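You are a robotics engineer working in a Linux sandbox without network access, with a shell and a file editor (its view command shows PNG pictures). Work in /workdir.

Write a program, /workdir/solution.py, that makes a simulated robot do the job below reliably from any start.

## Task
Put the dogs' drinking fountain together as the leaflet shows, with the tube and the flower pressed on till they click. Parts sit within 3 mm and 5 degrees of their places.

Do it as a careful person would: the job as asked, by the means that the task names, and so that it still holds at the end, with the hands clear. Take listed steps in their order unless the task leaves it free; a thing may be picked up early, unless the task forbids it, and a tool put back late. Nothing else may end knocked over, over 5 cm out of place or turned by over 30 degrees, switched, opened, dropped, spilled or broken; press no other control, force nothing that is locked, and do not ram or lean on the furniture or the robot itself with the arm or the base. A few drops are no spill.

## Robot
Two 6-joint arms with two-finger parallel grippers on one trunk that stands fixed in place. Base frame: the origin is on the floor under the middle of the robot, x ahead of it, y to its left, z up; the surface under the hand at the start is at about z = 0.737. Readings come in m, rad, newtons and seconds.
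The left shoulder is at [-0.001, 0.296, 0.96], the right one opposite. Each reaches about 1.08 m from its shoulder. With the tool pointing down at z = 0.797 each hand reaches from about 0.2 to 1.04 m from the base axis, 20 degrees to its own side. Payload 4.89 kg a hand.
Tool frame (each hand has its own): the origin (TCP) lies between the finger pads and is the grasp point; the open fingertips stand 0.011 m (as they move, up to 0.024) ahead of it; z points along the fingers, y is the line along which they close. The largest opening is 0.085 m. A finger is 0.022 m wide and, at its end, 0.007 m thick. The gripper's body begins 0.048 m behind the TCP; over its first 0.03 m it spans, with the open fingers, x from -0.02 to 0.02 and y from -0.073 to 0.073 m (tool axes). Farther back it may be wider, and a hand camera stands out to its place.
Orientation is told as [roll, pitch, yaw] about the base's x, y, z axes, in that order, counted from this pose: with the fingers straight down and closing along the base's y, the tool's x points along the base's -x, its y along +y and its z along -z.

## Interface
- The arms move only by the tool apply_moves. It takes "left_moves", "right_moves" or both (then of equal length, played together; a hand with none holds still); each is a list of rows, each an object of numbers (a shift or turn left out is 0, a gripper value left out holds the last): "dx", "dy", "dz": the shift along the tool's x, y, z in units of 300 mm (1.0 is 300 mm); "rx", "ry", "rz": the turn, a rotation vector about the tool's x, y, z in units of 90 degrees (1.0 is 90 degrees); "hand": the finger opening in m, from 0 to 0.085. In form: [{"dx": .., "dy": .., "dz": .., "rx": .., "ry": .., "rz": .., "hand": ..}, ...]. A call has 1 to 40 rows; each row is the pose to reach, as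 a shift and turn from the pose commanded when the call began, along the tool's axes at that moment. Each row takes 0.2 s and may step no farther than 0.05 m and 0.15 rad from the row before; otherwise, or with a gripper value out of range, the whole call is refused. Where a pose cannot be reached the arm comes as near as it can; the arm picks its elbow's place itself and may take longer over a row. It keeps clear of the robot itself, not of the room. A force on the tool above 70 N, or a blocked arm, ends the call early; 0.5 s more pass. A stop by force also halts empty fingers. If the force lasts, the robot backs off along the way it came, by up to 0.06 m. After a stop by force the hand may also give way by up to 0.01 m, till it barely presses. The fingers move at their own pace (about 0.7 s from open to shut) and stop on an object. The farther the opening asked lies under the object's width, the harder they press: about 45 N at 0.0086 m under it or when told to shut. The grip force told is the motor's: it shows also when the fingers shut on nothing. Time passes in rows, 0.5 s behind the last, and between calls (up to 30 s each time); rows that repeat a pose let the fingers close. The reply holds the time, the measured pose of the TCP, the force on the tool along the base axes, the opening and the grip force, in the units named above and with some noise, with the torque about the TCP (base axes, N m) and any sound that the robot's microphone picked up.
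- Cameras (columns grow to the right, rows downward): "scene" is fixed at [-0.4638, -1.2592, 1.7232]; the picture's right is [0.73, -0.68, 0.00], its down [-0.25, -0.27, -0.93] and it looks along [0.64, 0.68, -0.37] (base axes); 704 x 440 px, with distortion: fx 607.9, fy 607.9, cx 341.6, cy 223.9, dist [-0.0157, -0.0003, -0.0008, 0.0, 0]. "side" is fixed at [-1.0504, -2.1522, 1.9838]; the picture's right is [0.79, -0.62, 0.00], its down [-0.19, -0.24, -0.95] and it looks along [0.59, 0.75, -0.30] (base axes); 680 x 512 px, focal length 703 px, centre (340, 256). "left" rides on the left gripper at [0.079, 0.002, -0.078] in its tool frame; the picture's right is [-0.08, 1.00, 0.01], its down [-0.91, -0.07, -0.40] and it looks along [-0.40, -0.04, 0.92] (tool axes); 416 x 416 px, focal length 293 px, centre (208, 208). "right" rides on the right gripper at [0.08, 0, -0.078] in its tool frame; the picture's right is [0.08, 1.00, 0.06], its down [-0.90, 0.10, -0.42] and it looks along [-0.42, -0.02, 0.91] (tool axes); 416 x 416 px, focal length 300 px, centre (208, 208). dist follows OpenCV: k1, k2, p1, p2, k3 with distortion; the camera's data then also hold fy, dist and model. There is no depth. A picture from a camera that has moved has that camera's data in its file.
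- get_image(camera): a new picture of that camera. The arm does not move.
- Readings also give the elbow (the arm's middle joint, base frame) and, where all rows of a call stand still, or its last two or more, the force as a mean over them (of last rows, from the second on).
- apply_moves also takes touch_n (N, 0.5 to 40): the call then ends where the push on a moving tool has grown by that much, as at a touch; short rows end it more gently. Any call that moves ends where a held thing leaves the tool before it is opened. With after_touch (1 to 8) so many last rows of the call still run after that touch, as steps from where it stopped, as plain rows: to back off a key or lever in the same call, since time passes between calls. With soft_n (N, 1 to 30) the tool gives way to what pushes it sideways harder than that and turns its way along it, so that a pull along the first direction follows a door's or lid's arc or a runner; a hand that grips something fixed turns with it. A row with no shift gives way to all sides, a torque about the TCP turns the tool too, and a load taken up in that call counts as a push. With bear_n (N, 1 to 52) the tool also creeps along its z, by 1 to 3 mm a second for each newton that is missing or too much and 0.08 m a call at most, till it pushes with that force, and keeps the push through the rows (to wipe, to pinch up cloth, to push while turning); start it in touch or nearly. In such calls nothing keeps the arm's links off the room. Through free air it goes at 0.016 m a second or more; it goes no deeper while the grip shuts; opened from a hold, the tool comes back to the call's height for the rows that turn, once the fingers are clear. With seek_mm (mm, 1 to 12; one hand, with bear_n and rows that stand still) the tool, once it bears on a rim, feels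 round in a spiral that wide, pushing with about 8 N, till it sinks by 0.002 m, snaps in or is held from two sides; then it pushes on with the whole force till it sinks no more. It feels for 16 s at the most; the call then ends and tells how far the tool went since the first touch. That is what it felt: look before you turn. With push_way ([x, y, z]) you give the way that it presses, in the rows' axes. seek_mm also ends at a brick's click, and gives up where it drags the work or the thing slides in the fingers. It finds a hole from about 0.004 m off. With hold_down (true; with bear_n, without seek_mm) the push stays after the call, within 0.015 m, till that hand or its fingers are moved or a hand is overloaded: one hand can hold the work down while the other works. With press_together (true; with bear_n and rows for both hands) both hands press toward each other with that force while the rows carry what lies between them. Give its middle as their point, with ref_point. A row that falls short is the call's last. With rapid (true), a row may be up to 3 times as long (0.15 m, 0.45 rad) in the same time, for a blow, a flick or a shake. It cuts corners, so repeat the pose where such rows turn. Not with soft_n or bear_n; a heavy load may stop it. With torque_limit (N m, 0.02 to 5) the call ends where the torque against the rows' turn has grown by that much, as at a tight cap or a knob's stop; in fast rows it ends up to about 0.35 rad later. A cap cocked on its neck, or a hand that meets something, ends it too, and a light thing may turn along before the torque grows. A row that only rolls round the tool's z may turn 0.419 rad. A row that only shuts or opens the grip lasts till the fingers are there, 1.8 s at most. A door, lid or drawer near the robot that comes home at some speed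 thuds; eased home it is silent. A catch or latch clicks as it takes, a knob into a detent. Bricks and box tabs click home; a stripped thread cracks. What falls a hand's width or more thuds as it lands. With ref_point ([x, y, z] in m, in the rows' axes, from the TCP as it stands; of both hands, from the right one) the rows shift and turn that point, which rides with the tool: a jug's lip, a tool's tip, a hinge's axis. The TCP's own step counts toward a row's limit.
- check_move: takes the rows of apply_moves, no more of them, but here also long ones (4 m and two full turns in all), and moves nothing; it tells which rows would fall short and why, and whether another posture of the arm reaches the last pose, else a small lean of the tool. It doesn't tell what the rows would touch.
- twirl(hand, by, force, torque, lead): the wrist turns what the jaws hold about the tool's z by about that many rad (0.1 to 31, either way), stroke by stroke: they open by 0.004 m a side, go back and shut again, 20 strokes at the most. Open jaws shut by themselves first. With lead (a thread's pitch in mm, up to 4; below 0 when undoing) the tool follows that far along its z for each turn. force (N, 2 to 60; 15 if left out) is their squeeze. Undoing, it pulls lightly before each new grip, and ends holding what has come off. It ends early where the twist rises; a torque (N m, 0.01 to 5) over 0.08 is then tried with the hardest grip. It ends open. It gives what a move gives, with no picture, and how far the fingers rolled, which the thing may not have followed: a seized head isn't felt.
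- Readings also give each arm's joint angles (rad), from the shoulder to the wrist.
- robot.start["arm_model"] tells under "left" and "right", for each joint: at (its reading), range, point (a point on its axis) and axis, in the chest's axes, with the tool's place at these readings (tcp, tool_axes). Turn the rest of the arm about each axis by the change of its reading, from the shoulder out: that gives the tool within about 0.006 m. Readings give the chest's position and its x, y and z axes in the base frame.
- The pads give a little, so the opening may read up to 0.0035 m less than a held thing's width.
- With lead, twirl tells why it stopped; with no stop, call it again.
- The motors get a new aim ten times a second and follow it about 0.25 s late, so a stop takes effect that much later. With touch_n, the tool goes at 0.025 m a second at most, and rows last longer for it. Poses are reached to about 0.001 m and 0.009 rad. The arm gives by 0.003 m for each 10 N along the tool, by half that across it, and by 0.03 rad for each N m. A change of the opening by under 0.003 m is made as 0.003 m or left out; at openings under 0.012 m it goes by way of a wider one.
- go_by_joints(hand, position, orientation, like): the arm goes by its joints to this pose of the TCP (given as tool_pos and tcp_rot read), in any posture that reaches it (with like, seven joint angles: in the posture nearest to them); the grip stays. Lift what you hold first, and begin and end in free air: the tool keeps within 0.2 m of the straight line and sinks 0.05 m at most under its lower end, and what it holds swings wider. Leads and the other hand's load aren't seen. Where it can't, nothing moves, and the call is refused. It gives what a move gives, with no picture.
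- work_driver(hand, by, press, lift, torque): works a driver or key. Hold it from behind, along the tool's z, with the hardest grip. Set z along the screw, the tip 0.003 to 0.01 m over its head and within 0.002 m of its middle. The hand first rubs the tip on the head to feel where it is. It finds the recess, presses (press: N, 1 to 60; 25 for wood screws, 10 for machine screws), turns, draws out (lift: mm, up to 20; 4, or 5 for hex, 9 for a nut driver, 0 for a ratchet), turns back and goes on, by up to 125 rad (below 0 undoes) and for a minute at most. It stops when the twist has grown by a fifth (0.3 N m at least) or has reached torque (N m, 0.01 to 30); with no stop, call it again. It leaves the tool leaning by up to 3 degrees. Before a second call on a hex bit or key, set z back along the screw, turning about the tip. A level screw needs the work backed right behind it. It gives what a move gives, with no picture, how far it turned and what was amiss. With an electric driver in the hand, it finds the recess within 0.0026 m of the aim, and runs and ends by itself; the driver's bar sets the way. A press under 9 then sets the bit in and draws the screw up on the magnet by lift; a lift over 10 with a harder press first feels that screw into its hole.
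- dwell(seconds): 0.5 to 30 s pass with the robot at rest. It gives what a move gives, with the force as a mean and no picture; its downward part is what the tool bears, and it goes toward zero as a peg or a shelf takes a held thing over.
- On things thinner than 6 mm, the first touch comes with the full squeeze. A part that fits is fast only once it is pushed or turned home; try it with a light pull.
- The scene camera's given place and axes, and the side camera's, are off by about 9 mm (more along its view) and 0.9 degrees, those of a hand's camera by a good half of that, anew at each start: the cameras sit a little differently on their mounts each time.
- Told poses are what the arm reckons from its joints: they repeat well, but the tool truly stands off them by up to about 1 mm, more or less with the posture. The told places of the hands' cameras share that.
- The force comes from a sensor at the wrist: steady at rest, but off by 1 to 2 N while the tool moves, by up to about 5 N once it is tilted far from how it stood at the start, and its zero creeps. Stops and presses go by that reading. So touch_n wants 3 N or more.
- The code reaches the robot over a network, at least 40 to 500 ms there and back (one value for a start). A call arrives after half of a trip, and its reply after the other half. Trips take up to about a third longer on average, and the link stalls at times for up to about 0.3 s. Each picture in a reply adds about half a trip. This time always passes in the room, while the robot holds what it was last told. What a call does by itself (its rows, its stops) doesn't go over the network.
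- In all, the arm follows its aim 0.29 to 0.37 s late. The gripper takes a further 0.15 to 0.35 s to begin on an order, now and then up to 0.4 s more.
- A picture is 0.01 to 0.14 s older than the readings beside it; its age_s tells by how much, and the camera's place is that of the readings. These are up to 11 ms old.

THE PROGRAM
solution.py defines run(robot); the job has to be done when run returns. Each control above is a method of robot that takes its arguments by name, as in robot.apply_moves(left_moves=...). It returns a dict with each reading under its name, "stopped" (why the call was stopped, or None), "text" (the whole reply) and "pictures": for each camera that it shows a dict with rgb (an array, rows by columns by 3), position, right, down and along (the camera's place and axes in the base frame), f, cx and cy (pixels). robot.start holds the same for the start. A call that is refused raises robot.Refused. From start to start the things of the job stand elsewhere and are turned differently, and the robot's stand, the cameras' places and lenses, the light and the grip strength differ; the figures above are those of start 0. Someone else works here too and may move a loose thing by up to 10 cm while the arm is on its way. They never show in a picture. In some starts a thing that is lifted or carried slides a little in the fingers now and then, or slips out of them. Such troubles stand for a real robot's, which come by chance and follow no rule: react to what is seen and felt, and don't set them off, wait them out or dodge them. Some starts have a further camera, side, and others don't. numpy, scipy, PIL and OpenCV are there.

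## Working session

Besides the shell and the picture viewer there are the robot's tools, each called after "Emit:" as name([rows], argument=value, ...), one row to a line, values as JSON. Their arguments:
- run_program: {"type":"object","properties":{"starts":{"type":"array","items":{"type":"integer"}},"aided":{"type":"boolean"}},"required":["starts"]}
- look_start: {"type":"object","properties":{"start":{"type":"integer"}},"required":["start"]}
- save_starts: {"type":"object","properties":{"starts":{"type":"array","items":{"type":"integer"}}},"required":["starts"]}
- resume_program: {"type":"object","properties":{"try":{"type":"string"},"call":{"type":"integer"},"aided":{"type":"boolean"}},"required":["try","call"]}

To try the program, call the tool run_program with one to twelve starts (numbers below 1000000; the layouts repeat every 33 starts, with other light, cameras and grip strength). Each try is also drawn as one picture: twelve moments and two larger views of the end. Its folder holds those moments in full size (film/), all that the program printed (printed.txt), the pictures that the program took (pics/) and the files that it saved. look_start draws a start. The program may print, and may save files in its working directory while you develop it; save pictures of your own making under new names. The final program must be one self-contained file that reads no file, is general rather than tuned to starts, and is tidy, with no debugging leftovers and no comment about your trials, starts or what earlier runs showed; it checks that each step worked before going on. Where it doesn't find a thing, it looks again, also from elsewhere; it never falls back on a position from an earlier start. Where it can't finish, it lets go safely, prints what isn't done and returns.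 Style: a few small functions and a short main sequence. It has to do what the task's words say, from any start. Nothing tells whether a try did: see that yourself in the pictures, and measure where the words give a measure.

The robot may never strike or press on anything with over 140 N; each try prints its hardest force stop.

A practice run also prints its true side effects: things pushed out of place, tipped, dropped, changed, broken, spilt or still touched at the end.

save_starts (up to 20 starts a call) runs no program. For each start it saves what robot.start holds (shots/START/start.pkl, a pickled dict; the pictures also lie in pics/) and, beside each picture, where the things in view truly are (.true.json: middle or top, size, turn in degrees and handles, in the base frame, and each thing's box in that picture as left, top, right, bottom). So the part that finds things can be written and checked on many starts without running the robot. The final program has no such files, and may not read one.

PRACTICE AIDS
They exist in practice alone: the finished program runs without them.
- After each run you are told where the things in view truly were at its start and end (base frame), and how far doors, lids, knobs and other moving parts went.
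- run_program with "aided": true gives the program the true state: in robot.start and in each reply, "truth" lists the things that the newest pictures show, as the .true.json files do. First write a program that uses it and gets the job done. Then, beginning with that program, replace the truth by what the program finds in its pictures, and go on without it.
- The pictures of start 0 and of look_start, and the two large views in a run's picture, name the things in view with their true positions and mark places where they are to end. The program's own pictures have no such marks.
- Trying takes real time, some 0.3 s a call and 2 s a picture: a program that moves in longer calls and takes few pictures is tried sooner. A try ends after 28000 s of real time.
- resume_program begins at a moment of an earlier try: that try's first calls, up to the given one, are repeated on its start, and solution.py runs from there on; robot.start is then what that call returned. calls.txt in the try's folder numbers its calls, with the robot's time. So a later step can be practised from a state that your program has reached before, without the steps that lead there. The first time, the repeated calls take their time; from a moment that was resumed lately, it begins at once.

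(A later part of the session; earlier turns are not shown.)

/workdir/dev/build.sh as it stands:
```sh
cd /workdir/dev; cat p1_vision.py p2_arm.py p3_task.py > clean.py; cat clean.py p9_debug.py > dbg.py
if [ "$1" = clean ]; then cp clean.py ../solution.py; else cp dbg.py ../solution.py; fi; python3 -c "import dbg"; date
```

```bash
cd /workdir; cat dev/p2_arm.py
```

```text
# ---------------------------------------------------------------- arms

def leaning(heading, lean):
    """Tool axes with the camera facing the heading and the fingers tipped that way by lean."""
    return turn(heading * UP) @ turn((0, -lean, 0)) @ DOWN


def raised(pose, height):
    """The pose lifted to at least this height."""
    return shifted(pose, max(0, height - pose[2, 3]) * UP)


class Arm:
    """One arm with its gripper and camera; aim is the commanded pose, pose the measured one."""

    def __init__(self, robot, side):
        self.robot, self.side, self.sign = robot, side, 1 if side == 'left' else -1
        self.shoulder = np.add(robot.start['arm_model'][side]['point'][0], robot.start['chest position'])
        self.clicks = 0
        self.read(robot.start)
        self.aim, self.correction = self.pose, np.eye(4)
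        self.mount = np.linalg.inv(self.pose) @ camera_pose(robot.start['pictures'].get(side) or self.picture())

    def read(self, reply):
        self.pose = frame(reply[f'{self.side}_tool_pos'],
                          Rotation.from_euler('xyz', reply[f'{self.side}_tcp_rot']).as_matrix() @ DOWN)
        self.gap, self.stopped = reply[f'{self.side}_finger_gap'], reply['stopped'] or ''
        self.clicks += any(sound in str(reply.get('heard')) for sound in ('snap', 'click'))

    def picture(self):
        return self.robot.get_image(camera=self.side)['pictures'][self.side]

    def look(self):
        return View(self.picture(), self.mount, self.correction, self.gap)

    def rows(self, poses, step):
        """Rows for apply_moves that lead from the commanded pose straight through the poses."""
        rows = []
        for begin, end in zip((self.aim,) + poses, poses):
            way = between(begin, end)
            count = int(max(np.linalg.norm(way[:3]) / step, np.linalg.norm(way[3:]) / 0.13)) + 1
            for share in np.arange(1, count + 1) / count:
                values = between(self.aim, nudged(begin, share * way)) / np.repeat((0.3, 90 * DEG), 3)
                rows.append(dict(zip(('dx', 'dy', 'dz', 'rx', 'ry', 'rz'), values.tolist())))
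        return rows

    def play(self, rows, **options):
        try:
            self.read(self.robot.apply_moves(**{f'{self.side}_moves': rows}, **options))
        except self.robot.Refused as refusal:
            raise Trouble(f'a move was refused: {refusal}') from None

    def move(self, *poses, gap=None, step=0.04):
        """Moves through free air; raises Trouble if the arm is stopped or falls short."""
        rows, before = self.rows(poses, step), self.gap
        if len(rows) > 40 and len(poses) > 1:
            self.move(*poses[:-1], gap=gap, step=step)
            return self.move(poses[-1], step=step)
        self.play(rows if gap is None else [dict(row, hand=float(gap)) for row in rows])
        miss = between(poses[-1], self.pose)
        if self.stopped or np.linalg.norm(miss[:3]) > 8 * MM:
            self.aim = self.pose
            if 'left the tool' in self.stopped and self.gap > before - 3 * MM:  # a soft thing may only have shifted
                return self.move(*poses, gap=gap, step=step)
            raise Trouble(self.stopped or f'the {self.side} arm fell short')
        close = np.linalg.norm(miss[:3]) < 1.5 * MM and np.linalg.norm(miss[3:]) < 0.8 * DEG
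        self.aim = nudged(poses[-1], 0.25 * miss) if close else self.pose

    def feel(self, pose, newtons, step=3 * MM):
        """Moves toward the pose until the push has grown by so many newtons or what is held gives way."""
        begin, way = self.aim[:3, 3], unit(pose[:3, 3] - self.aim[:3, 3])
        self.play(self.rows((pose,), max(step, (pose[:3, 3] - begin) @ way / 39)), touch_n=newtons)
        if self.stopped and not any(reason in self.stopped for reason in ('as was asked', 'left the tool')):
            self.aim = self.pose
            raise Trouble(self.stopped)
        self.aim = frame(begin + way * ((self.pose[:3, 3] - begin) @ way), pose[:3, :3]) if self.stopped else pose

    def set_gap(self, gap):
        for _ in range(3):
            self.play([{'hand': float(np.clip(gap, 0, 0.085))}])
            if not self.stopped:
                return
            self.aim = self.pose

    def holds(self, part):
        return abs(self.gap - part.width) < 7.5 * MM

    def bearing(self, point):
        """The heading of the arm's plane when its wrist is over the point."""
        x, y, _ = point - self.shoulder
        return np.arctan2(y, x) + self.sign * np.arcsin(min(1, 0.134 / np.hypot(x, y)))

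    def wrist(self, pose):
        """The places of the three wrist joints at this pose, from the hand inward."""
        last = pose[:3, 3] - 0.242 * pose[:3, 2]
        heading = self.bearing(last)
        across = np.array([-np.sin(heading), np.cos(heading), 0])
        middle = last - 0.1 * unit(np.cross(pose[:3, 2], across))
        return np.array([last, middle, middle + self.sign * 0.134 * across])

    def posture(self, pose):
        """The distance from shoulder to wrist and the roll of the last joint at this pose."""
        last, middle, inner = self.wrist(pose)
        x, y, _ = (last - middle) @ pose[:3, :3]
        return np.linalg.norm(inner - self.shoulder), np.arctan2(y, -x)

    def unwind(self, end):
        """Rolls the hand on the spot if the straight way to the end pose would take the wrist to its stop."""
        way = between(self.aim, end)
        rolls = [self.posture(nudged(self.aim, share * way))[1] for share in np.linspace(0, 1, 30)]
        if np.abs(rolls).max() > 2.9:
            for _ in range(2):
                self.move(nudged(self.aim, (0, 0, 0, 0, 0, (rolls[-1] - rolls[0]) / 2)))

    def reaches(self, *poses):
        return all(0.29 < stretch < 0.803 and abs(roll) < 2.7 for stretch, roll in map(self.posture, poses))


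def gripper_points(gap):
    """Points on the outside of fingers, gripper, camera and wrist, in the tool frame."""
    tip, pad = fingertip(gap), gap / 2
    corners = [(0.011, pad, tip), (0.011, pad + 0.008, tip), (0.008, pad + 0.013, tip - 0.008),
               (0.012, pad + 0.019, tip - 0.026), (0.016, pad + 0.028, tip - 0.042),
               (0.02, 0.06 + 0.3 * pad, -0.055), (0.05, 0.03, -0.075), (0.06, 0.06, -0.2)]
    sections = np.vstack([np.linspace(*pair, 6) for pair in zip(corners, corners[1:])])
    points = [(x * i, y * j, z) for x, y, z in sections for i in (-1, 0, 1) for j in (-1, 0, 1) if j or z < -0.05]
    camera = [(x, y, -0.042 - 0.43 * x) for x in np.linspace(0.04, 0.1, 11) for y in np.linspace(-0.025, 0.025, 5)]
    return np.array(points + camera)


def clearance(points, parts):
    """The least distance of the points from the parts, taken to be solid down to the table."""
    least = 0.02
    for part in parts:
        x, y, z = carried(np.linalg.inv(part.pose), points).T
        inner, outer, bottom, top, petals = part.rings.T[..., None]
        radial = np.maximum(inner - np.hypot(x, y), np.hypot(x, y) - outer - petals)
        axial = z - top if tilt(part.pose) < 20 * DEG else np.maximum(z - top, bottom - z)
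        least = min(least, np.maximum(radial, axial).min())
    return least


def hold(part, lean, depth):
    """The tool's pose in the part's frame when it grips with this lean, its tips at most depth past the grip."""
    if abs(lean) < 50 * DEG:
        depth = min(depth, (part.grip_height - part.grip_floor - 0.011 * abs(np.sin(lean))) / np.cos(lean))
    axes = leaning(0, lean)
    return frame(part.grip_height * UP - axes[:, 2] * (fingertip(part.width) - depth), axes)


def backed(pose, distance):
    """The tool pose drawn back along the fingers."""
    return shifted(pose, -distance * pose[:3, 2])
```

```bash
cd /workdir; cat dev/p3_task.py
```

```text
# ---------------------------------------------------------------- the bench

def facing():
    """The basin's pose, turned so that its x points away from the robot."""
    return frame(BASIN.pose[:3, 3], turn(np.arctan2(BASIN.pose[1, 3], BASIN.pose[0, 3]) * UP))


def places():
    """Points on the table, beside and before the basin, around which to look for parts."""
    return carried(facing(), np.array([(-0.02, 0.26, 0), (0.08, -0.29, 0), (-0.15, -0.27, 0), (-0.15, 0.1, 0)]))


def leftward(arm, pose):
    """How far left of the basin, where the wall is, the wrist comes at this pose."""
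    return carried(np.linalg.inv(facing()), arm.wrist(pose))[:, 1].max()


def viewpoint(bench, arm, target, distance, swing, lean):
    """A pose, as near to this distance, swing and lean (in degrees) as may be, that aims the camera at the target."""
    options = np.array(list(product(range(swing - 90, swing + 91, 15), range(-20, 46, 5), (0, 0.04, 0.08))))
    for swing, lean, extra in options[np.argsort(abs(options - (swing, lean, 0)) @ (3, 1, 600))]:
        axes = leaning(arm.bearing(target) + swing * DEG, lean * DEG)
        pose = frame(target - axes @ (arm.mount[:3, 3] + (distance + extra) * arm.mount[:3, 2]), axes)
        if arm.reaches(pose) and leftward(arm, pose) < ELBOW_ROOM and room(bench, arm, None, pose, 0.085) > 0.015:
            return pose
    raise Trouble(f'the {arm.side} hand cannot look at {target.round(2)}')


class Bench:
    """Both arms and what is known of the things on the table."""

    def __init__(self, robot):
        self.left, self.right = self.arms = Arm(robot, 'left'), Arm(robot, 'right')
        self.table, self.wall = TABLE, ELBOW_ROOM + 0.1
        self.fitted, self.tried = [BASIN], []
        for part in (BASIN,) + LEAFLET:
            part.pose, part.astray, part.clicked, part.misses = None, False, False, 0

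    def others(self, part):
        return [other for other in (BASIN,) + LEAFLET if other is not part and other.pose is not None]

    def nearest(self, pose):
        """The arms, the one nearer to the pose first."""
        return sorted(self.arms, key=lambda arm: np.linalg.norm(pose[:3, 3] - arm.shoulder))

    def park(self, arm):
        """Draws the hand back toward its shoulder, out of the other's way and off the wall."""
        way = unit((BASIN.pose[:3, 3] - arm.shoulder) * (1, 1, 0))
        spot = arm.shoulder + 0.34 * turn((arm is self.right) * -45 * DEG * UP) @ way + 0.08 * UP
        if np.linalg.norm(arm.pose[:3, 3] - spot) > 0.02:
            self.cross(arm, frame(spot, leaning(arm.bearing(spot), 0)))

    def overhead(self, arm, pose):
        """The pose lifted clear of all things, and drawn in where that is out of reach."""
        pose = raised(pose, self.table + 0.19)
        excess = max(0, arm.posture(pose)[0] - 0.808)
        return shifted(pose, 1.1 * excess * unit((arm.shoulder - pose[:3, 3]) * (1, 1, 0)))

    def cross(self, arm, pose, gap=0.085):
        """Takes the empty hand over all things to the pose."""
        if arm.aim[2, 3] < self.table + 0.15:
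            arm.move(self.overhead(arm, arm.aim))
        arm.unwind(pose)
        arm.move(self.overhead(arm, arm.aim), self.overhead(arm, pose), pose, gap=gap)

    def travel(self, arm, pose, gap=0.085):
        """Like cross, with the other hand parked first."""
        self.park(self.left if arm is self.right else self.right)
        self.cross(arm, pose, gap)

    def let_go(self, arm):
        """Eases off, opens the fingers a little and lifts the hand clear."""
        if arm.aim[2, 3] < arm.pose[2, 3] - MM:
            arm.move(raised(arm.aim, arm.pose[2, 3]))
        arm.set_gap(arm.gap + 12 * MM)
        arm.move(self.overhead(arm, shifted(arm.aim, 0.04 * UP)), step=0.025)

    def view(self, arm, target, distance, swing=0, lean=0):
        self.travel(arm, viewpoint(self, arm, target, distance, swing, lean))
        return arm.look()

    def views(self, target, distance, swings):
        """Pictures of the target by the nearer hand from several sides, given in degrees; steep ones in the basin."""
        arm, inside = self.nearest(frame(target))[0], apart(frame(target), BASIN.pose) < BASIN.radius
        return [self.view(arm, target, distance, swing, -10 if inside else 15 * bool(swing)) for swing in swings]

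    def fountain(self):
        """The fitted parts as one shape."""
        shape = Part('fountain', np.vstack([part.rings + part.seat * np.array([0, 0, 1, 1, 0])
                                            for part in self.fitted]) / MM, hue=BASIN.hue)
        shape.pose = BASIN.pose
        return shape


def find_basin(bench):
    """Turns the hand cameras over the table from where they are until one sees the basin."""
    for heading, arm in product((25, 0, 50, -25), (bench.right, bench.left)):
        arm.move(frame(arm.aim[:3, 3], leaning(-arm.sign * heading * DEG, 20 * DEG)))
        views = [arm.look()]
        eye, along = views[0].camera[:3, 3], views[0].camera[:3, 2]
        middle = eye + along * (TABLE - eye[2]) / along[2]
        pose, score = search(views, BASIN, middle, 0.45, np.arange(-0.03, 0.031, 0.01), play=10)
        if score > 0.5:
            BASIN.pose = pose
            return
    raise Trouble('the basin was not found')


def calibrate(bench):
    """Views the basin from several sides to find each camera's true mounting and the table's height."""
    find_basin(bench)
    for arm, doubt in zip(bench.nearest(BASIN.pose), (1.0, 0.5 * MM)):
        views, sightings = [], []
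        for swing, lean in ((0, 35), (60, 20), (30, 0), (-30, 0), (-60, 20)):
            view = bench.view(arm, BASIN.pose[:3, 3] + 0.05 * UP, 0.28, swing, lean)
            pose, score = search([view], BASIN, BASIN.pose[:3, 3], 0.135, np.arange(-0.02, 0.021, 0.008), play=10)
            if score > 0.45:
                views.append(view)
                sightings.append(refine([view], BASIN, pose, freedom(10, 10, 2)))
        steady = [i for i, pose in enumerate(sightings) if apart(pose, sightings[-1]) < 0.035]
        if len(steady) < 4:
            raise Trouble('the basin did not stay in sight')
        views, sightings = [views[i] for i in steady], [sightings[i] for i in steady]
        correction, pose = solve_mount(views, sightings, BASIN.pose, doubt)
        if min(support([view], BASIN, pose)[0] for view in views) < 0.55:
            raise Trouble('the basin moved while it was measured')
        arm.correction = correction
        if doubt > 0.1:
            BASIN.pose, bench.table = pose, pose[2, 3]
    return True


def survey(bench):
    """Looks over the table and notes where the loose parts stand."""
    scores = {part: 0.7 * part.sure for part in LEAFLET}
    for middle in places():
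        views = bench.views(middle, 0.4, (-25, 25))
        finds = [(part, *search(views, part, middle, 0.24, (0, BOARD), [BASIN])) for part in LEAFLET]
        for part, pose, score in sorted(finds, key=lambda find: -find[2]):
            if score > scores[part] and all(apart(pose, other.pose) > other.radius for other in bench.others(part)):
                part.pose, scores[part] = pose, score
        if all(scores[part] > part.sure for part in LEAFLET):
            break
    return True


def guesses(bench, part, middles):
    """Points where distant views, around one middle after the other, seem to show the part."""
    others = bench.others(part)
    for middle in middles:
        views = bench.views(middle, 0.36, (-45, 0, 45))
        for finds in (lambda: [search(views, part, middle, 0.22, (0, BOARD), others)],
                      lambda: hunt(views, part, middle, 0.18, others)[:5]):
            yield from (carried(pose, part.height / 2 * UP) for pose, score in finds() if score > 0.6 * part.sure)


def relocate(bench, part):
    """Searches for a part that was moved or has fallen, beginning where it was last, and looks closely at it."""
    last = [] if part.pose is None else [np.r_[part.pose[:2, 3], bench.table]]
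    tried, finds, others, part.pose = [], [], bench.others(part), None
    for guess in guesses(bench, part, [*last, BASIN.pose[:3, 3], *places()]):
        if all(np.linalg.norm(guess - old) > 0.02 for old in tried):
            tried.append(guess)
            views, under = bench.views(guess, 0.17 + 1.3 * part.radius, (-60, 0, 60)), np.r_[guess[:2], bench.table]
            pose, score = search(views, part, under, 0.03, (0, BOARD), others)
            finds += [(pose, score + 0.05)] + hunt(views, part, under, 0.03, others)
            if best(finds)[1] > part.sure:
                break
    if best(finds)[1] < 0.8 * part.sure:
        raise Trouble(f'the {part.name} was not found')
    part.pose, part.astray = best(finds)[0], False


def sight(bench, views, part):
    """Updates a loose part's pose from views on the way to it."""
    levels, others = bench.table - part.pose[2, 3] + np.array([0, BOARD]), bench.others(part)
    if tilt(part.pose) < DEG and abs(levels).min() < 3 * MM:
        pose, score = match(views, part, spins(part, part.pose), grid(0.012, 0.0015, levels), freedom(5, 0.1, 0, 20),
                            others)
    else:
        pose, score = match(views, part, [part.pose], grid(0.003, 0.001), freedom(0.5, 0.5, 0.5, 2), others)
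    if score < 0.6 * part.sure:
        raise Trouble(f'the {part.name} is not where it was')
    part.pose = pose


def sight_fountain(bench, view, cover=(), doubt=0.0):
    """Updates the fountain's pose from a view in which parts may cover it, if it is off by more than doubt."""
    shape = bench.fountain()
    pose, score = match([view], shape, [shape.pose], grid(0.009, 0.0015), freedom(5, 0.02), cover)
    if score < 0.3:
        pose, score = match([view], shape, [shape.pose], grid(0.12, 0.003), freedom(5, 0.02), cover)
        if score < 0.45:
            raise Trouble('the basin is not where it was')
    if apart(pose, shape.pose) > doubt:
        for part in bench.fitted:
            part.pose = frame((*pose[:2, 3], bench.table + part.seat))


def sight_seat(bench, view, part):
    """Where the part's foot has to go: on the axis of its mate, as this view shows it."""
    sight_fountain(bench, view, [part])
    centre = BASIN.pose
    if part.mate:
        centre = refine([view], part.mate, part.mate.pose, freedom(1, 0.02), bench.others(part.mate), (2.5, 2, 1.5))
    return np.r_[centre[:2, 3], bench.table + part.seat]


def squashed(arm, part):
    """How the grip flattens the part, in the part's frame."""
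    return np.diag([1, min(1, (arm.gap + MM) / part.width) if part is FOAM else 1, 1, 1])


def check_grip(bench, arm, view, part, grip):
    """The held part's pose in the tool frame, measured anew since it may have slid in the fingers."""
    pose, flat, pivot = view.tool @ grip, squashed(arm, part), frame(part.grip_height * UP)
    spin = 5 * (part is FLOWER)
    swung = [pose @ nudged(pivot, (0, 0, 0, 0, angle * DEG, 0)) @ np.linalg.inv(pivot) @ flat
             for angle in range(-24, 25, 3)]
    slid, score = match([view], part, swung, grid(0.018, 0.001) @ pose[:3, [0, 2, 1]].T, freedom(2, 2, 3, spin),
                        bench.fitted, 10)
    still = match([view], part, [pose @ flat], np.zeros((1, 3)), freedom(0.2, 0.2, 0.2, spin), bench.fitted)
    pose, score = best([still, (slid, score - 0.07 - 0.3 * tilt(np.linalg.inv(pose) @ slid))])
    if not arm.holds(part) or score < 0.2 or part.hue and colour_share([view], part, pose)[0] < 0.3:
        raise Trouble(f'the {part.name} has slipped')
    part.pose = pose @ np.linalg.inv(flat)
    part.pose[:3, :3] = Rotation.from_matrix(part.pose[:3, :3]).as_matrix()
    return np.linalg.inv(view.tool) @ part.pose


def seated(bench, part):
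    """Looks at the part on the fountain and tells whether it is home."""
    arm = min(bench.arms, key=lambda arm: apart(arm.pose, BASIN.pose))
    view = bench.view(arm, BASIN.pose[:3, 3] + (part.seat + part.height) * UP, 0.24)
    if part is not DISH:
        sight_fountain(bench, view, [part])
    poses, others = spins(part, shifted(BASIN.pose, part.seat * UP)), bench.others(part)
    home, score = match([view], part, poses, grid(0.001, 0.001), freedom(1, 0.5, 1, 20), others)
    proud, rival = match([view], part, poses, grid(0.004, 0.002, np.arange(0.004, 0.04, 0.003)),
                         freedom(3, 3, 3, 20), others)
    part.pose = home if score > 0.8 * rival else proud
    return max(score, rival) > 0.65 * part.sure and near_seat(part, 2.5 * MM, 4 * DEG)


def near_seat(part, height, angle):
    """Whether the part is on the fountain's axis, and no higher over its seat and no more tilted than this."""
    over = part.pose[2, 3] - BASIN.pose[2, 3] - part.seat
    return apart(part.pose, BASIN.pose) < 3 * MM and over < height and tilt(part.pose) < angle


# ---------------------------------------------------------------- planning

# The arm takes the part at the pose start, with the fingers opened to gap and the tool at grasp in the part's frame.
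Route = namedtuple('Route', 'cost arm gap grasp start goal')
# How far the fingertips go past the place to hold, and how much wider than it they open, in mm; the best first.
GRIPS = ((16, 18), (8, 12), (4, 8), (0, 8), (-4, 8), (-8, 8))


def cheapest(options):
    return min((option for option in options if option), key=lambda option: option[0], default=None)


def room(bench, arm, part, tool, gap, floor=0.0):
    """How far the hand and wrist stay from the things other than the part, and from a floor over the table."""
    wrist = arm.wrist(tool)
    if wrist[0, 0] > max(tool[0, 3] + 0.06, BASIN.pose[0, 3] + 0.08) or leftward(arm, tool) > bench.wall:
        return 0.0  # the leaflet and the wall are there
    points = np.vstack([carried(tool, gripper_points(gap)), wrist - 0.09 * UP])
    return min(clearance(points, bench.others(part)), 2 * (points[:, 2].min() - bench.table - floor))


def stances(bench, arm, part, pose, gap, grasp, beyond):
    """Costs and poses, spun about the part's axis, of the ways to have the part in this grasp at this pose."""
    floor = BOARD * (carried(pose, skin(part))[:, 2].min() > bench.table + BOARD / 2)
    for spin in range(0, 360, 60 if part is FLOWER else 15):
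        spun = nudged(pose, (0, 0, 0, 0, 0, spin * DEG))
        tool = spun @ grasp
        slant = 180 - tilt(tool) / DEG
        above = shifted(tool, (carry_height(bench, part, pose) - pose[2, 3]) * UP)
        if slant < 72 and arm.reaches(tool, backed(tool, 0.1), above, shifted(above, beyond * spun[:3, 0])):
            spare = min(room(bench, arm, part, backed(tool, distance), gap, floor) for distance in (0, 0.02, 0.04))
            repeats = sum(1 + (abs(tool[:3, 1] @ old[:3, 1]) > 0.8)
                          for who, what, old in bench.tried if (who, what) == (arm, part) and apart(tool, old) < 0.02)
            if spare > 1.5 * MM:
                roll = abs(arm.posture(tool)[1]) / DEG
                cramp = 3 * max(0, 8 - spare / MM) + 0.6 * max(0, leftward(arm, tool) - ELBOW_ROOM) / MM
                yield slant ** 2 / 30 + roll / 6 + cramp + 13 * repeats, spun


def plan(bench, part, goal, leans, beyond=0.0):
    """The cheapest route that brings the part to the goal pose, with a deep and wide grip if there is one."""
    for depth, margin in np.roll(GRIPS, -part.misses, axis=0) * MM:
        routes, gap = [], part.width + margin
        for arm, lean in product(bench.arms, leans):
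            grasp = hold(part, lean * DEG, depth)
            start = cheapest(stances(bench, arm, part, part.pose, gap, grasp, 0))
            end = start and cheapest(stances(bench, arm, part, goal, gap, grasp, beyond))
            if end:
                cost = start[0] + end[0] + 50 * np.linalg.norm(part.pose[:3, 3] - arm.shoulder) - depth / MM
                routes.append(Route(cost, arm, gap, grasp, start[1], end[1]))
        if routes:
            return cheapest(routes)


def choose_route(bench, part):
    """A route to the seat or, where that is awkward, to a free spot from which the part is easier to take."""
    upright = tilt(part.pose) < 10 * DEG
    direct = plan(bench, part, shifted(BASIN.pose, part.seat * UP), range(0 if upright else -20, 26, 5),
                  OVERSHOOT * part.wide)
    leans = range(0, 41, 5) if upright else range(-40, 41, 10) if part.wide else range(-150, 151, 15)
    spot = free_spot(bench, part)
    for slope, heading in [(0, 0)] + list(product(() if upright or part.wide else (55, 80, 90), (0, 90, -90))):
        goal = frame(spot, turn(heading * DEG * UP) @ turn((0, -slope * DEG, 0)))
        relay = plan(bench, part, shifted(goal, (spot[2] - carried(goal, skin(part))[:, 2].min()) * UP), leans)
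        if direct or relay:
            route = cheapest([direct, relay and relay._replace(cost=relay.cost + 35)])
            return route, route is direct
    raise Trouble(f'the {part.name} cannot be reached')


def carry_height(bench, part, pose):
    """The height for the part's foot at which it clears all things, tilted as at this pose."""
    sag = part.radius * np.sin(tilt(pose)) + part.height * max(0, -pose[2, 2])
    return max(bench.table + (0.135 if TUBE in bench.fitted else 0.11) + sag, pose[2, 3])


def free_spot(bench, part):
    """A clear place on the table before the basin, which both hands reach."""
    def space(spot):
        return min([0.045] + [apart(frame(spot), other.pose) - other.radius - max(part.radius, part.height)
                              for other in bench.others(part) if other not in bench.fitted])

    return max(BASIN.pose[:3, 3] + circle(0.185, 0, (180 + np.array([0, -15, 15, -30, 30, -45, 45])) * DEG), key=space)


# ---------------------------------------------------------------- handling

def grip_depth(part, tool):
    """How far the closed fingertips are past the part's place to hold, at this tool pose."""
    return fingertip(part.width) - carried(np.linalg.inv(tool) @ part.pose, part.grip_height * UP)[2]


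def close_in(bench, part, route):
    """Brings the open fingers around the part, watching it on the way; tells whether they got far enough."""
    def tool(distance=0.0):
        spun = [nudged(part.pose, (0, 0, 0, 0, 0, spin * DEG)) for spin in range(0, 360, 60 if part is FLOWER else 1)]
        part.pose = max(spun, key=lambda pose: pose[:3, 0] @ route.start[:3, 0])
        return backed(part.pose @ route.grasp, distance)

    arm, views = route.arm, []
    bench.tried.append((arm, part, tool()))
    bench.travel(arm, tool(0.1), route.gap)
    for distance in (part.height - part.grip_height + 0.035, 0.012, min(0, grip_depth(part, tool()) - 3 * MM)):
        views.append(arm.look())
        sight(bench, views[-1:], part)
        sight(bench, views, part)
        arm.feel(tool(distance), 5, 4 * MM)
    if arm.stopped:
        arm.move(backed(arm.aim, MM))
    return grip_depth(part, arm.pose) > -5 * MM


def pick(bench, part, route):
    """Grips the part and returns its pose in the tool frame."""
    arm, around = route.arm, close_in(bench, part, route)
    if around:
        arm.set_gap(part.width - part.squeeze)
    if not (around and arm.holds(part)):
        part.misses += 1
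        raise Trouble(f'the fingers missed the {part.name}')
    part.misses = 0
    view, flat, loose = arm.look(), squashed(arm, part), tilt(part.pose) > DEG
    slack = freedom(2, 0.1 + 2 * loose, 3 * loose, 10 * (part is FLOWER))
    pose, _ = match([view], part, [part.pose @ flat], grid(0.002, 0.001), slack, bench.others(part))
    return np.linalg.inv(view.tool) @ pose @ np.linalg.inv(flat)


def carry(bench, arm, part, goal, grip):
    """Lifts the held part and takes it over the goal; returns a view from there."""
    try:
        for pose, step in ((arm.aim @ grip, 0.02), (goal, 0.03)):
            tool = raised(pose, carry_height(bench, part, pose)) @ np.linalg.inv(grip)
            arm.unwind(tool)
            arm.move(tool, step=step)
    finally:
        part.pose = arm.pose @ grip
    return arm.look()


def set_down(bench, arm, part, goal, grip):
    """Carries the held part to the goal on the table and lets go."""
    view = carry(bench, arm, part, goal, grip)
    with suppress(Trouble):  # however it hangs now, it is best let go near the table
        grip = check_grip(bench, arm, view, part, grip)
    tool, part.pose = goal @ np.linalg.inv(grip), goal
    arm.move(shifted(tool, 0.04 * UP), step=0.02)
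    arm.feel(shifted(tool, -3 * MM * UP), 4)
    bench.let_go(arm)


def lower(bench, arm, part, goal, grip):
    """Lowers the held part to the goal, trying a little to each side where it catches."""
    angles = np.arange(6) * 2.4
    for i, aside in enumerate(np.vstack([np.zeros((2, 3)), circle(1.2 * MM, 0, angles), circle(2.2 * MM, 0, angles)])):
        home = shifted(goal, aside) @ np.linalg.inv(grip)
        if aside.any():
            arm.move(raised(home, arm.pose[2, 3] + 1.5 * MM))
        arm.feel(shifted(home, -3 * MM * UP), 6 if i else 4, 2.5 * MM)
        if (arm.pose @ grip)[2, 3] > goal[2, 3] + part.short and i % 4 == 1:
            grip = check_grip(bench, arm, arm.look(), part, grip)
        if (arm.pose @ grip)[2, 3] < goal[2, 3] + part.short:
            return
    raise Trouble(f'the {part.name} does not go down')


def hover(bench, arm, part, goal, grip, height):
    """The tool pose that has the held part over the goal, at this height over the table."""
    if room(bench, arm, part, goal @ np.linalg.inv(grip), arm.gap) <= 0:
        raise Trouble(f'the {part.name} sits askew in the fingers')
    return raised(goal, bench.table + height) @ np.linalg.inv(grip)


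def line_up(bench, arm, part, goal, grip):
    """Brings the held part to just over the fountain; returns the goal and the grip as seen from there."""
    view = carry(bench, arm, part, shifted(goal, OVERSHOOT * part.wide * goal[:3, 0]), grip)
    grip = check_grip(bench, arm, view, part, grip)
    if part.wide:
        with suppress(Trouble):  # the part may hide the basin altogether
            sight_fountain(bench, view, [part], doubt=6 * MM)
    if not part.wide or apart(goal, BASIN.pose) > 4 * MM:
        goal = frame(sight_seat(bench, view, part), goal[:3, :3])
    if part.entry < BASIN.height:
        arm.move(hover(bench, arm, part, goal, grip, 0.11))
        arm.feel(hover(bench, arm, part, goal, grip, part.entry + 0.02), 5, 5 * MM)
        view = arm.look()
        grip = check_grip(bench, arm, view, part, grip)
        goal = frame(sight_seat(bench, view, part), goal[:3, :3])
        if apart(goal, part.pose) > 0.02:
            raise Trouble('the basin has moved')
    arm.move(hover(bench, arm, part, goal, grip, part.entry + 0.008))
    return goal, grip


def insert(bench, arm, part, goal, grip):
    """Lines the held part up, lowers it home, presses it on if it clicks, and lets go."""
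    goal, grip = line_up(bench, arm, part, goal, grip)
    clicks = arm.clicks
    lower(bench, arm, part, goal, grip)
    if part.clicks:
        arm.feel(shifted(arm.aim, -0.017 * UP), 28, MM)
    elif part is not FOAM:  # centre it in its play, so that the offsets do not add up from part to part
        arm.move(shifted(arm.aim, (BASIN.pose - arm.pose @ grip)[:3, 3].clip(-2 * MM, 2 * MM) * (1, 1, 0)))
    part.pose = goal
    bench.let_go(arm)
    part.clicked = arm.clicks > clicks


def bring(bench, part):
    """Moves the part one leg of its way; tells whether that led to its seat."""
    route, to_seat = choose_route(bench, part)
    arm, goal = route.arm, route.goal
    if to_seat and part.wide:  # in the hand it would hide its seat
        bench.travel(arm, raised(goal, bench.table + 0.14) @ route.grasp)
        goal = frame(sight_seat(bench, arm.look(), part), goal[:3, :3])
    grip = pick(bench, part, route)
    origin = arm.pose @ grip
    try:
        (insert if to_seat else set_down)(bench, arm, part, goal, grip)
    except Trouble as trouble:
        if not arm.holds(part):
            raise
        print(f'Trouble: {trouble}; putting the {part.name} back')
        set_down(bench, arm, part, origin, grip)
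        raise Trouble(f'the {part.name} has to be taken anew') from None
    part.astray = part is FLOWER or tilt(goal) > 10 * DEG  # it may tip over
    return to_seat


def push_home(bench, part):
    """Presses on the part from above with the fingertips: lightly, or till it clicks."""
    top = BASIN.pose[:3, 3] + (part.seat + part.push_height) * UP
    for lean, arm in product(np.arange(0, 41, 5) * DEG, bench.nearest(BASIN.pose)):
        axes = leaning(arm.bearing(top), lean)
        tool = frame(top - axes @ (min(lean / 10, 0.01), 0, fingertip(part.push_gap)), axes)
        if arm.reaches(shifted(tool, 0.04 * UP)):
            break
    bench.travel(arm, shifted(tool, 0.04 * UP), part.push_gap)
    tool = shifted(tool, (sight_seat(bench, arm.look(), part) - top) * (1, 1, 0))
    arm.move(shifted(tool, 0.035 * UP))
    clicks = arm.clicks
    arm.feel(shifted(tool, -0.01 * UP), 10)
    for step in (MM, 3 * MM):
        if part.clicks and not part.clicked and arm.clicks == clicks:
            arm.feel(shifted(tool, -0.035 * UP), 40, step)
    arm.move(bench.overhead(arm, shifted(arm.aim, 0.04 * UP)))
    part.clicked |= arm.clicks > clicks


def fit(bench, part):
    """One go at bringing the part home; tells whether it is there."""
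    def done():
        return seated(bench, part) and (part.clicked or not part.clicks)

    if part.astray or part.pose is None:
        sight_fountain(bench, bench.views(BASIN.pose[:3, 3], 0.42, (0,))[0])
        relocate(bench, part)
    part.astray = True
    if not near_seat(part, 4 * MM, 5 * DEG) and not bring(bench, part):
        return False
    if done():
        return True
    if near_seat(part, part.short + 6 * MM, 12 * DEG):
        push_home(bench, part)
        if done():
            return True
    part.astray = True
    raise Trouble(f'the {part.name} did not go home')


def free_hands(bench):
    """Lets go and lifts the hands after a trouble, and keeps off the wall where it has blocked an arm."""
    for arm in bench.arms:
        if 'blocked' in arm.stopped and BASIN.pose is not None and leftward(arm, arm.pose) > ELBOW_ROOM:
            bench.wall = leftward(arm, arm.pose) - 0.03
        if arm.pose[2, 3] < bench.table + 0.18:
            with suppress(Trouble):
                bench.let_go(arm)


def persist(bench, step, *details):
    """Repeats a step until it has worked, freeing the hands after each trouble."""
    for _ in range(10):
        try:
            if step(bench, *details):
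                return
        except Trouble as trouble:
            print('Trouble:', trouble)
            free_hands(bench)
    raise Trouble('a step failed again and again')


def run(robot):
    bench = Bench(robot)
    try:
        persist(bench, calibrate)
        persist(bench, survey)
        for part in LEAFLET:
            persist(bench, fit, part)
            bench.fitted.append(part)
        for arm in bench.arms:
            bench.park(arm)
    except Trouble as trouble:
        print('Stopped:', trouble)
    missing = [part.name for part in LEAFLET if part not in bench.fitted]
    print('Not fitted: ' + ', '.join(missing) if missing else 'The fountain is complete.')
```

```bash
cd /workdir; sh dev/build.sh clean; wc -l solution.py; grep -n "_CHANCE\|truth\|open(\|imwrite\|pickle" solution.py; python3 -m pyflakes solution.py 2>/dev/null; cp solution.py dev/good024.py
```

```text
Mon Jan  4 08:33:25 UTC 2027
1153 solution.py
```

Emit:
run_program(starts=[101,102,103,104,105,106,107,108,109,110,111,112], aided=false)

```text
start 101: the program ran to its end; ended at 391 s after 189 calls; force stops 0; side effects: none; picture: runs/024_start101/film.png
truly, at the start (base frame, m): fountain basin middle [0.802, -0.149, 0.781], turned -97.0 degrees; fountain pump middle [0.696, 0.091, 0.771], turned 72.0 degrees; foam sleeve middle [0.7, 0.204, 0.761], turned -67.0 degrees; filter holder middle [0.809, -0.366, 0.763], turned -89.0 degrees; carbon cartridge middle [0.518, -0.485, 0.75], turned -170.0 degrees; drinking dish middle [0.813, 0.151, 0.765], turned -119.0 degrees; riser tube middle [0.865, -0.476, 0.79], turned -138.0 degrees; flower spout middle [0.642, -0.339, 0.755], turned -103.0 degrees; pump parts board middle [0.785, 0.141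, 0.747], turned -92.0 degrees; spout parts board middle [0.798, -0.398, 0.75], turned -97.0 degrees
truly, at the end (base frame, m): fountain basin middle [0.803, -0.149, 0.781], turned -98.0 degrees; fountain pump middle [0.802, -0.149, 0.769], turned 57.0 degrees; foam sleeve middle [0.802, -0.149, 0.768], turned -100.0 degrees; filter holder middle [0.803, -0.149, 0.802], turned -73.0 degrees; carbon cartridge middle [0.804, -0.149, 0.801], turned -125.0 degrees; drinking dish middle [0.803, -0.149, 0.83], turned -128.0 degrees; riser tube middle [0.802, -0.149, 0.821], turned -109.0 degrees; flower spout middle [0.802, -0.149, 0.866], turned -89.0 degrees
The fountain is complete.

start 102: the program ran to its end; ended at 409 s after 198 calls; force stops 0; side effects: none; picture: runs/024_start102/film.png
truly, at the start (base frame, m): fountain basin middle [0.739, 0.114, 0.777], turned 100.0 degrees; fountain pump middle [0.625, 0.313, 0.767], turned 95.0 degrees; foam sleeve middle [0.613, 0.477, 0.757], turned 63.0 degrees; filter holder middle [0.804, -0.093, 0.759], turned -161.0 degrees; carbon cartridge middle [0.76, -0.203, 0.754], turned 171.0 degrees; drinking dish middle [0.72, 0.403, 0.761], turned -38.0 degrees; riser tube middle [0.892, -0.158, 0.786], turned 1.0 degrees; flower spout middle [0.619, -0.231, 0.751], turned -176.0 degrees; spout parts board middle [0.798, -0.122, 0.746], turned -68.0 degrees; pump parts board middle [0.693, 0.403, 0.743], turned -85.0 degrees
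truly, at the end (base frame, m): fountain basin middle [0.738, 0.113, 0.777], turned 101.0 degrees; fountain pump middle [0.739, 0.114, 0.765], turned 83.0 degrees; foam sleeve middle [0.739, 0.114, 0.764], turned 54.0 degrees; filter holder middle [0.739, 0.113, 0.798], turned -143.0 degrees; carbon cartridge middle [0.738, 0.113, 0.797], turned -173.0 degrees; drinking dish middle [0.739, 0.113, 0.826], turned -84.0 degrees; flower spout middle [0.739, 0.114, 0.861], turned 149.0 degrees
The fountain is complete.

start 103: the program ran to its end; ended at 331 s after 186 calls; force stops 0; side effects: none; picture: runs/024_start103/film.png
truly, at the start (base frame, m): fountain basin middle [0.745, -0.241, 0.785], turned -94.0 degrees; fountain pump middle [0.732, -0.049, 0.775], turned 86.0 degrees; foam sleeve middle [0.72, 0.104, 0.765], turned 65.0 degrees; filter holder middle [0.84, 0.049, 0.767], turned 155.0 degrees; carbon cartridge middle [0.462, -0.504, 0.754], turned 15.0 degrees; drinking dish middle [0.751, -0.475, 0.769], turned 139.0 degrees; riser tube middle [0.812, -0.573, 0.794], turned 60.0 degrees; flower spout middle [0.514, -0.399, 0.759], turned 172.0 degrees; pump parts board middle [0.807, 0.04, 0.751], turned -92.0 degrees; spout parts board middle [0.729, -0.482, 0.754], turned -94.0 degrees
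truly, at the end (base frame, m): fountain basin middle [0.745, -0.241, 0.785], turned -94.0 degrees; fountain pump middle [0.745, -0.241, 0.773], turned 77.0 degrees; foam sleeve middle [0.745, -0.242, 0.772], turned 40.0 degrees; filter holder middle [0.744, -0.241, 0.806], turned 126.0 degrees; carbon cartridge middle [0.744, -0.241, 0.805], turned 51.0 degrees; drinking dish middle [0.744, -0.241, 0.834], turned 157.0 degrees; riser tube middle [0.745, -0.241, 0.824], turned 76.0 degrees; flower spout middle [0.745, -0.241, 0.869], turned -149.0 degrees
The fountain is complete.

start 104: the program ran to its end; ended at 409 s after 223 calls; force stops 0; side effects: none; picture: runs/024_start104/film.png
truly, at the start (base frame, m): fountain basin middle [0.794, -0.212, 0.776], turned 149.0 degrees; fountain pump middle [0.829, 0.062, 0.766], turned 18.0 degrees; foam sleeve middle [0.866, 0.122, 0.756], turned 34.0 degrees; filter holder middle [0.875, -0.468, 0.758], turned -88.0 degrees; carbon cartridge middle [0.746, -0.533, 0.753], turned 141.0 degrees; drinking dish middle [0.95, 0.01, 0.76], turned -64.0 degrees; riser tube middle [0.898, -0.573, 0.785], turned 50.0 degrees; flower spout middle [0.679, -0.39, 0.75], turned 38.0 degrees; spout parts board middle [0.83, -0.486, 0.745], turned -103.0 degrees
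truly, at the end (base frame, m): fountain basin middle [0.794, -0.212, 0.776], turned 149.0 degrees; fountain pump middle [0.794, -0.212, 0.764], turned -11.0 degrees; foam sleeve middle [0.794, -0.212, 0.763], turned -12.0 degrees; carbon cartridge middle [0.794, -0.212, 0.796], turned 157.0 degrees; drinking dish middle [0.794, -0.212, 0.825], turned -78.0 degrees; riser tube middle [0.794, -0.212, 0.815], turned 66.0 degrees; flower spout middle [0.794, -0.212, 0.86], turned 30.0 degrees
Trouble: the foam sleeve is not where it was
The fountain is complete.

start 105: the program ran to its end; ended at 425 s after 221 calls; force stops 0; side effects: none; picture: runs/024_start105/film.png
truly, at the start (base frame, m): fountain basin middle [0.832, 0.179, 0.772], turned 103.0 degrees; fountain pump middle [0.67, 0.389, 0.762], turned -118.0 degrees; foam sleeve middle [0.653, 0.462, 0.752], turned -130.0 degrees; filter holder middle [0.84, -0.077, 0.754], turned -136.0 degrees; carbon cartridge middle [0.762, -0.184, 0.749], turned -141.0 degrees; drinking dish middle [0.788, 0.401, 0.756], turned 113.0 degrees; riser tube middle [0.91, -0.193, 0.781], turned -89.0 degrees; flower spout middle [0.595, -0.197, 0.746], turned -14.0 degrees; spout parts board middle [0.835, -0.111, 0.741], turned -95.0 degrees; pump parts board middle [0.758, 0.409, 0.738], turned -71.0 degrees
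truly, at the end (base frame, m): fountain basin middle [0.833, 0.179, 0.772], turned 103.0 degrees; fountain pump middle [0.833, 0.178, 0.76], turned -115.0 degrees; foam sleeve middle [0.833, 0.179, 0.759], turned -151.0 degrees; filter holder middle [0.833, 0.179, 0.793], turned -127.0 degrees; carbon cartridge middle [0.834, 0.18, 0.792], turned -128.0 degrees; drinking dish middle [0.833, 0.179, 0.821], turned 98.0 degrees; riser tube middle [0.833, 0.178, 0.812], turned -59.0 degrees; flower spout middle [0.833, 0.178, 0.857], turned 30.0 degrees
Trouble: stopped in row 7 (left hand): the held thing left the tool; the commanded pose is now the measured one
The fountain is complete.

start 106: the program ran to its end; ended at 348 s after 191 calls; force stops 0; side effects: none; picture: runs/024_start106/film.png
truly, at the start (base frame, m): fountain basin middle [0.873, -0.036, 0.779], turned -100.0 degrees; fountain pump middle [0.798, 0.13, 0.769], turned -2.0 degrees; foam sleeve middle [0.799, 0.252, 0.759], turned 120.0 degrees; filter holder middle [0.922, 0.201, 0.761], turned 41.0 degrees; carbon cartridge middle [0.837, -0.365, 0.756], turned -89.0 degrees; drinking dish middle [0.951, -0.249, 0.763], turned -30.0 degrees; riser tube middle [0.972, -0.369, 0.788], turned 95.0 degrees; flower spout middle [0.613, -0.265, 0.753], turned -135.0 degrees; spout parts board middle [0.912, -0.279, 0.748], turned -92.0 degrees
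truly, at the end (base frame, m): fountain basin middle [0.873, -0.036, 0.779], turned -100.0 degrees; fountain pump middle [0.873, -0.036, 0.767], turned -3.0 degrees; foam sleeve middle [0.873, -0.036, 0.766], turned 106.0 degrees; filter holder middle [0.873, -0.036, 0.8], turned 27.0 degrees; carbon cartridge middle [0.873, -0.036, 0.799], turned -73.0 degrees; drinking dish middle [0.873, -0.036, 0.828], turned -7.0 degrees; riser tube middle [0.873, -0.036, 0.818], turned 111.0 degrees; flower spout middle [0.873, -0.036, 0.863], turned -150.0 degrees
The fountain is complete.

start 107: the program ran to its end; ended at 525 s after 275 calls; force stops 0; side effects: none; picture: runs/024_start107/film.png
truly, at the start (base frame, m): fountain basin middle [0.917, -0.131, 0.773], turned -21.0 degrees; fountain pump middle [0.842, 0.078, 0.763], turned 151.0 degrees; foam sleeve middle [0.887, 0.225, 0.753], turned -19.0 degrees; filter holder middle [0.878, -0.393, 0.755], turned -109.0 degrees; carbon cartridge middle [0.722, -0.456, 0.75], turned 7.0 degrees; drinking dish middle [0.985, 0.113, 0.757], turned -54.0 degrees; riser tube middle [0.862, -0.496, 0.782], turned -148.0 degrees; flower spout middle [0.642, -0.328, 0.747], turned 62.0 degrees; spout parts board middle [0.828, -0.41, 0.742], turned -119.0 degrees
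truly, at the end (base frame, m): fountain basin middle [0.917, -0.132, 0.773], turned -21.0 degrees; fountain pump middle [0.917, -0.131, 0.761], turned 136.0 degrees; foam sleeve middle [0.917, -0.132, 0.76], turned -46.0 degrees; filter holder middle [0.918, -0.131, 0.794], turned -97.0 degrees; carbon cartridge middle [0.917, -0.131, 0.793], turned 37.0 degrees; drinking dish middle [0.918, -0.131, 0.822], turned -70.0 degrees; riser tube middle [0.917, -0.131, 0.812], turned -118.0 degrees; flower spout middle [0.917, -0.131, 0.857], turned 89.0 degrees
Trouble: stopped in row 5 (right hand): the held thing left the tool; the commanded pose is now the measured one
Trouble: the filter holder is not where it was
The fountain is complete.

start 108: the program ran to its end; ended at 421 s after 226 calls; force stops 0; side effects: none; picture: runs/024_start108/film.png
truly, at the start (base frame, m): fountain basin middle [0.794, -0.028, 0.784], turned -115.0 degrees; fountain pump middle [0.77, 0.166, 0.774], turned -34.0 degrees; foam sleeve middle [0.835, 0.317, 0.764], turned -176.0 degrees; filter holder middle [0.833, -0.263, 0.766], turned 86.0 degrees; carbon cartridge middle [0.607, -0.222, 0.753], turned -4.0 degrees; drinking dish middle [0.913, 0.205, 0.768], turned 157.0 degrees; riser tube middle [0.826, -0.373, 0.793], turned -35.0 degrees; flower spout middle [0.711, -0.207, 0.766], turned 87.0 degrees; spout parts board middle [0.804, -0.265, 0.753], turned -105.0 degrees
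truly, at the end (base frame, m): fountain basin middle [0.794, -0.028, 0.784], turned -115.0 degrees; fountain pump middle [0.795, -0.028, 0.772], turned -29.0 degrees; foam sleeve middle [0.794, -0.028, 0.771], turned 180.0 degrees; filter holder middle [0.794, -0.028, 0.805], turned 103.0 degrees; carbon cartridge middle [0.794, -0.028, 0.804], turned 9.0 degrees; drinking dish middle [0.794, -0.028, 0.833], turned 142.0 degrees; riser tube middle [0.795, -0.028, 0.823], turned -33.0 degrees; flower spout middle [0.795, -0.028, 0.869], turned 90.0 degrees
truly, parts that move: pink gift box right inner wall turns from 90 (shut) to 0 (open) degrees: 0 at the start, 0 to 0 on the way, 0 at the end; pink gift box right front ear turns from 90 (shut) to 0 (open) degrees: -0 at the start, -0 to -0 on the way, -0 at the end; pink gift box front wall turns from 90 (shut) to 0 (open) degrees: 0 at the start, 0 to 0 on the way, 0 at the end
Trouble: the foam sleeve has slipped; putting the foam sleeve back
Trouble: the foam sleeve has to be taken anew
The fountain is complete.

start 109: the program ran to its end; ended at 448 s after 198 calls; force stops 0; side effects: none; picture: runs/024_start109/film.png
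truly, at the start (base frame, m): fountain basin middle [0.842, -0.002, 0.785], turned -99.0 degrees; fountain pump middle [0.735, 0.183, 0.775], turned -57.0 degrees; foam sleeve middle [0.772, 0.354, 0.765], turned 67.0 degrees; filter holder middle [0.89, -0.238, 0.767], turned 3.0 degrees; carbon cartridge middle [0.56, -0.342, 0.755], turned -111.0 degrees; drinking dish middle [0.871, 0.25, 0.769], turned 119.0 degrees; riser tube middle [0.937, -0.364, 0.794], turned 148.0 degrees; flower spout middle [0.647, -0.227, 0.759], turned -71.0 degrees
truly, at the end (base frame, m): fountain basin middle [0.843, -0.002, 0.785], turned -99.0 degrees; fountain pump middle [0.843, -0.002, 0.773], turned -56.0 degrees; foam sleeve middle [0.843, -0.002, 0.772], turned 53.0 degrees; filter holder middle [0.843, -0.002, 0.806], turned 20.0 degrees; carbon cartridge middle [0.843, -0.001, 0.805], turned -95.0 degrees; drinking dish middle [0.843, -0.002, 0.834], turned 105.0 degrees; riser tube middle [0.843, -0.002, 0.825], turned 163.0 degrees; flower spout middle [0.843, -0.002, 0.87], turned -90.0 degrees
The fountain is complete.

start 110: the program ran to its end; ended at 439 s after 205 calls; force stops 0; side effects: none; picture: runs/024_start110/film.png
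truly, at the start (base frame, m): fountain basin middle [0.831, 0.183, 0.781], turned 97.0 degrees; fountain pump middle [0.676, 0.451, 0.771], turned -78.0 degrees; foam sleeve middle [0.658, 0.537, 0.761], turned -9.0 degrees; filter holder middle [0.786, 0.504, 0.763], turned -108.0 degrees; carbon cartridge middle [0.551, -0.102, 0.75], turned 30.0 degrees; drinking dish middle [0.883, -0.034, 0.765], turned 12.0 degrees; riser tube middle [0.92, -0.136, 0.79], turned 4.0 degrees; flower spout middle [0.671, -0.079, 0.755], turned 132.0 degrees; pump parts board middle [0.749, 0.483, 0.747], turned -74.0 degrees; spout parts board middle [0.857, -0.059, 0.75], turned -81.0 degrees
truly, at the end (base frame, m): fountain basin middle [0.831, 0.183, 0.781], turned 97.0 degrees; fountain pump middle [0.832, 0.182, 0.769], turned -109.0 degrees; foam sleeve middle [0.831, 0.183, 0.768], turned -55.0 degrees; filter holder middle [0.832, 0.183, 0.802], turned -137.0 degrees; carbon cartridge middle [0.832, 0.184, 0.801], turned 46.0 degrees; drinking dish middle [0.832, 0.182, 0.83], turned 7.0 degrees; riser tube middle [0.832, 0.182, 0.82], turned 18.0 degrees; flower spout middle [0.832, 0.182, 0.865], turned 150.0 degrees
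The fountain is complete.

start 111: the program ran to its end; ended at 1590 s after 549 calls; force stops 0; side effects: none; picture: runs/024_start111/film.png
truly, at the start (base frame, m): fountain basin middle [0.757, -0.181, 0.779], turned -106.0 degrees; fountain pump middle [0.757, -0.021, 0.769], turned -130.0 degrees; foam sleeve middle [0.753, 0.121, 0.759], turned 68.0 degrees; filter holder middle [0.774, -0.402, 0.761], turned 61.0 degrees; carbon cartridge middle [0.464, -0.335, 0.748], turned 176.0 degrees; drinking dish middle [0.864, 0.031, 0.763], turned 57.0 degrees; riser tube middle [0.791, -0.529, 0.788], turned -127.0 degrees; flower spout middle [0.571, -0.396, 0.753], turned 77.0 degrees; spout parts board middle [0.753, -0.435, 0.748], turned -107.0 degrees; pump parts board middle [0.837, 0.053, 0.745], turned -96.0 degrees
truly, at the end (base frame, m): fountain basin middle [0.757, -0.182, 0.779], turned -106.0 degrees; fountain pump middle [0.758, -0.182, 0.767], turned -146.0 degrees; foam sleeve middle [0.758, -0.181, 0.766], turned 53.0 degrees; filter holder middle [0.757, -0.182, 0.8], turned 48.0 degrees; carbon cartridge middle [0.757, -0.181, 0.799], turned -149.0 degrees; drinking dish middle [0.757, -0.181, 0.828], turned 48.0 degrees; riser tube middle [0.758, -0.182, 0.818], turned 152.0 degrees; flower spout middle [0.758, -0.182, 0.863], turned 90.0 degrees
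Trouble: stopped in row 6 (right hand): the held thing left the tool; the commanded pose is now the measured one
Trouble: stopped in row 5 (right hand): the held thing left the tool; the commanded pose is now the measured one
Trouble: the cartridge is not where it was
Trouble: stopped in row 6 (right hand): the held thing left the tool; the commanded pose is now the measured one
Trouble: the flower was not found
Trouble: the flower was not found
Trouble: the flower was not found
Trouble: the flower was not found
The fountain is complete.

start 112: the program ran to its end; ended at 405 s after 202 calls; force stops 0; side effects: none; picture: runs/024_start112/film.png
truly, at the start (base frame, m): fountain basin middle [0.875, 0.025, 0.778], turned -3.0 degrees; fountain pump middle [0.693, 0.279, 0.768], turned -169.0 degrees; foam sleeve middle [0.709, 0.409, 0.758], turned 133.0 degrees; filter holder middle [0.814, 0.337, 0.76], turned 145.0 degrees; carbon cartridge middle [0.754, -0.295, 0.755], turned 165.0 degrees; drinking dish middle [0.843, -0.206, 0.762], turned 6.0 degrees; riser tube middle [0.888, -0.324, 0.787], turned -171.0 degrees; flower spout middle [0.628, -0.218, 0.752], turned -32.0 degrees; pump parts board middle [0.782, 0.324, 0.744], turned -91.0 degrees
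truly, at the end (base frame, m): fountain basin middle [0.875, 0.025, 0.778], turned -3.0 degrees; fountain pump middle [0.876, 0.025, 0.766], turned 176.0 degrees; filter holder middle [0.875, 0.025, 0.799], turned 132.0 degrees; carbon cartridge middle [0.876, 0.025, 0.798], turned 171.0 degrees; drinking dish middle [0.876, 0.024, 0.827], turned 9.0 degrees; riser tube middle [0.876, 0.025, 0.818], turned -152.0 degrees; flower spout middle [0.876, 0.025, 0.863], turned -30.0 degrees
The fountain is complete.
```

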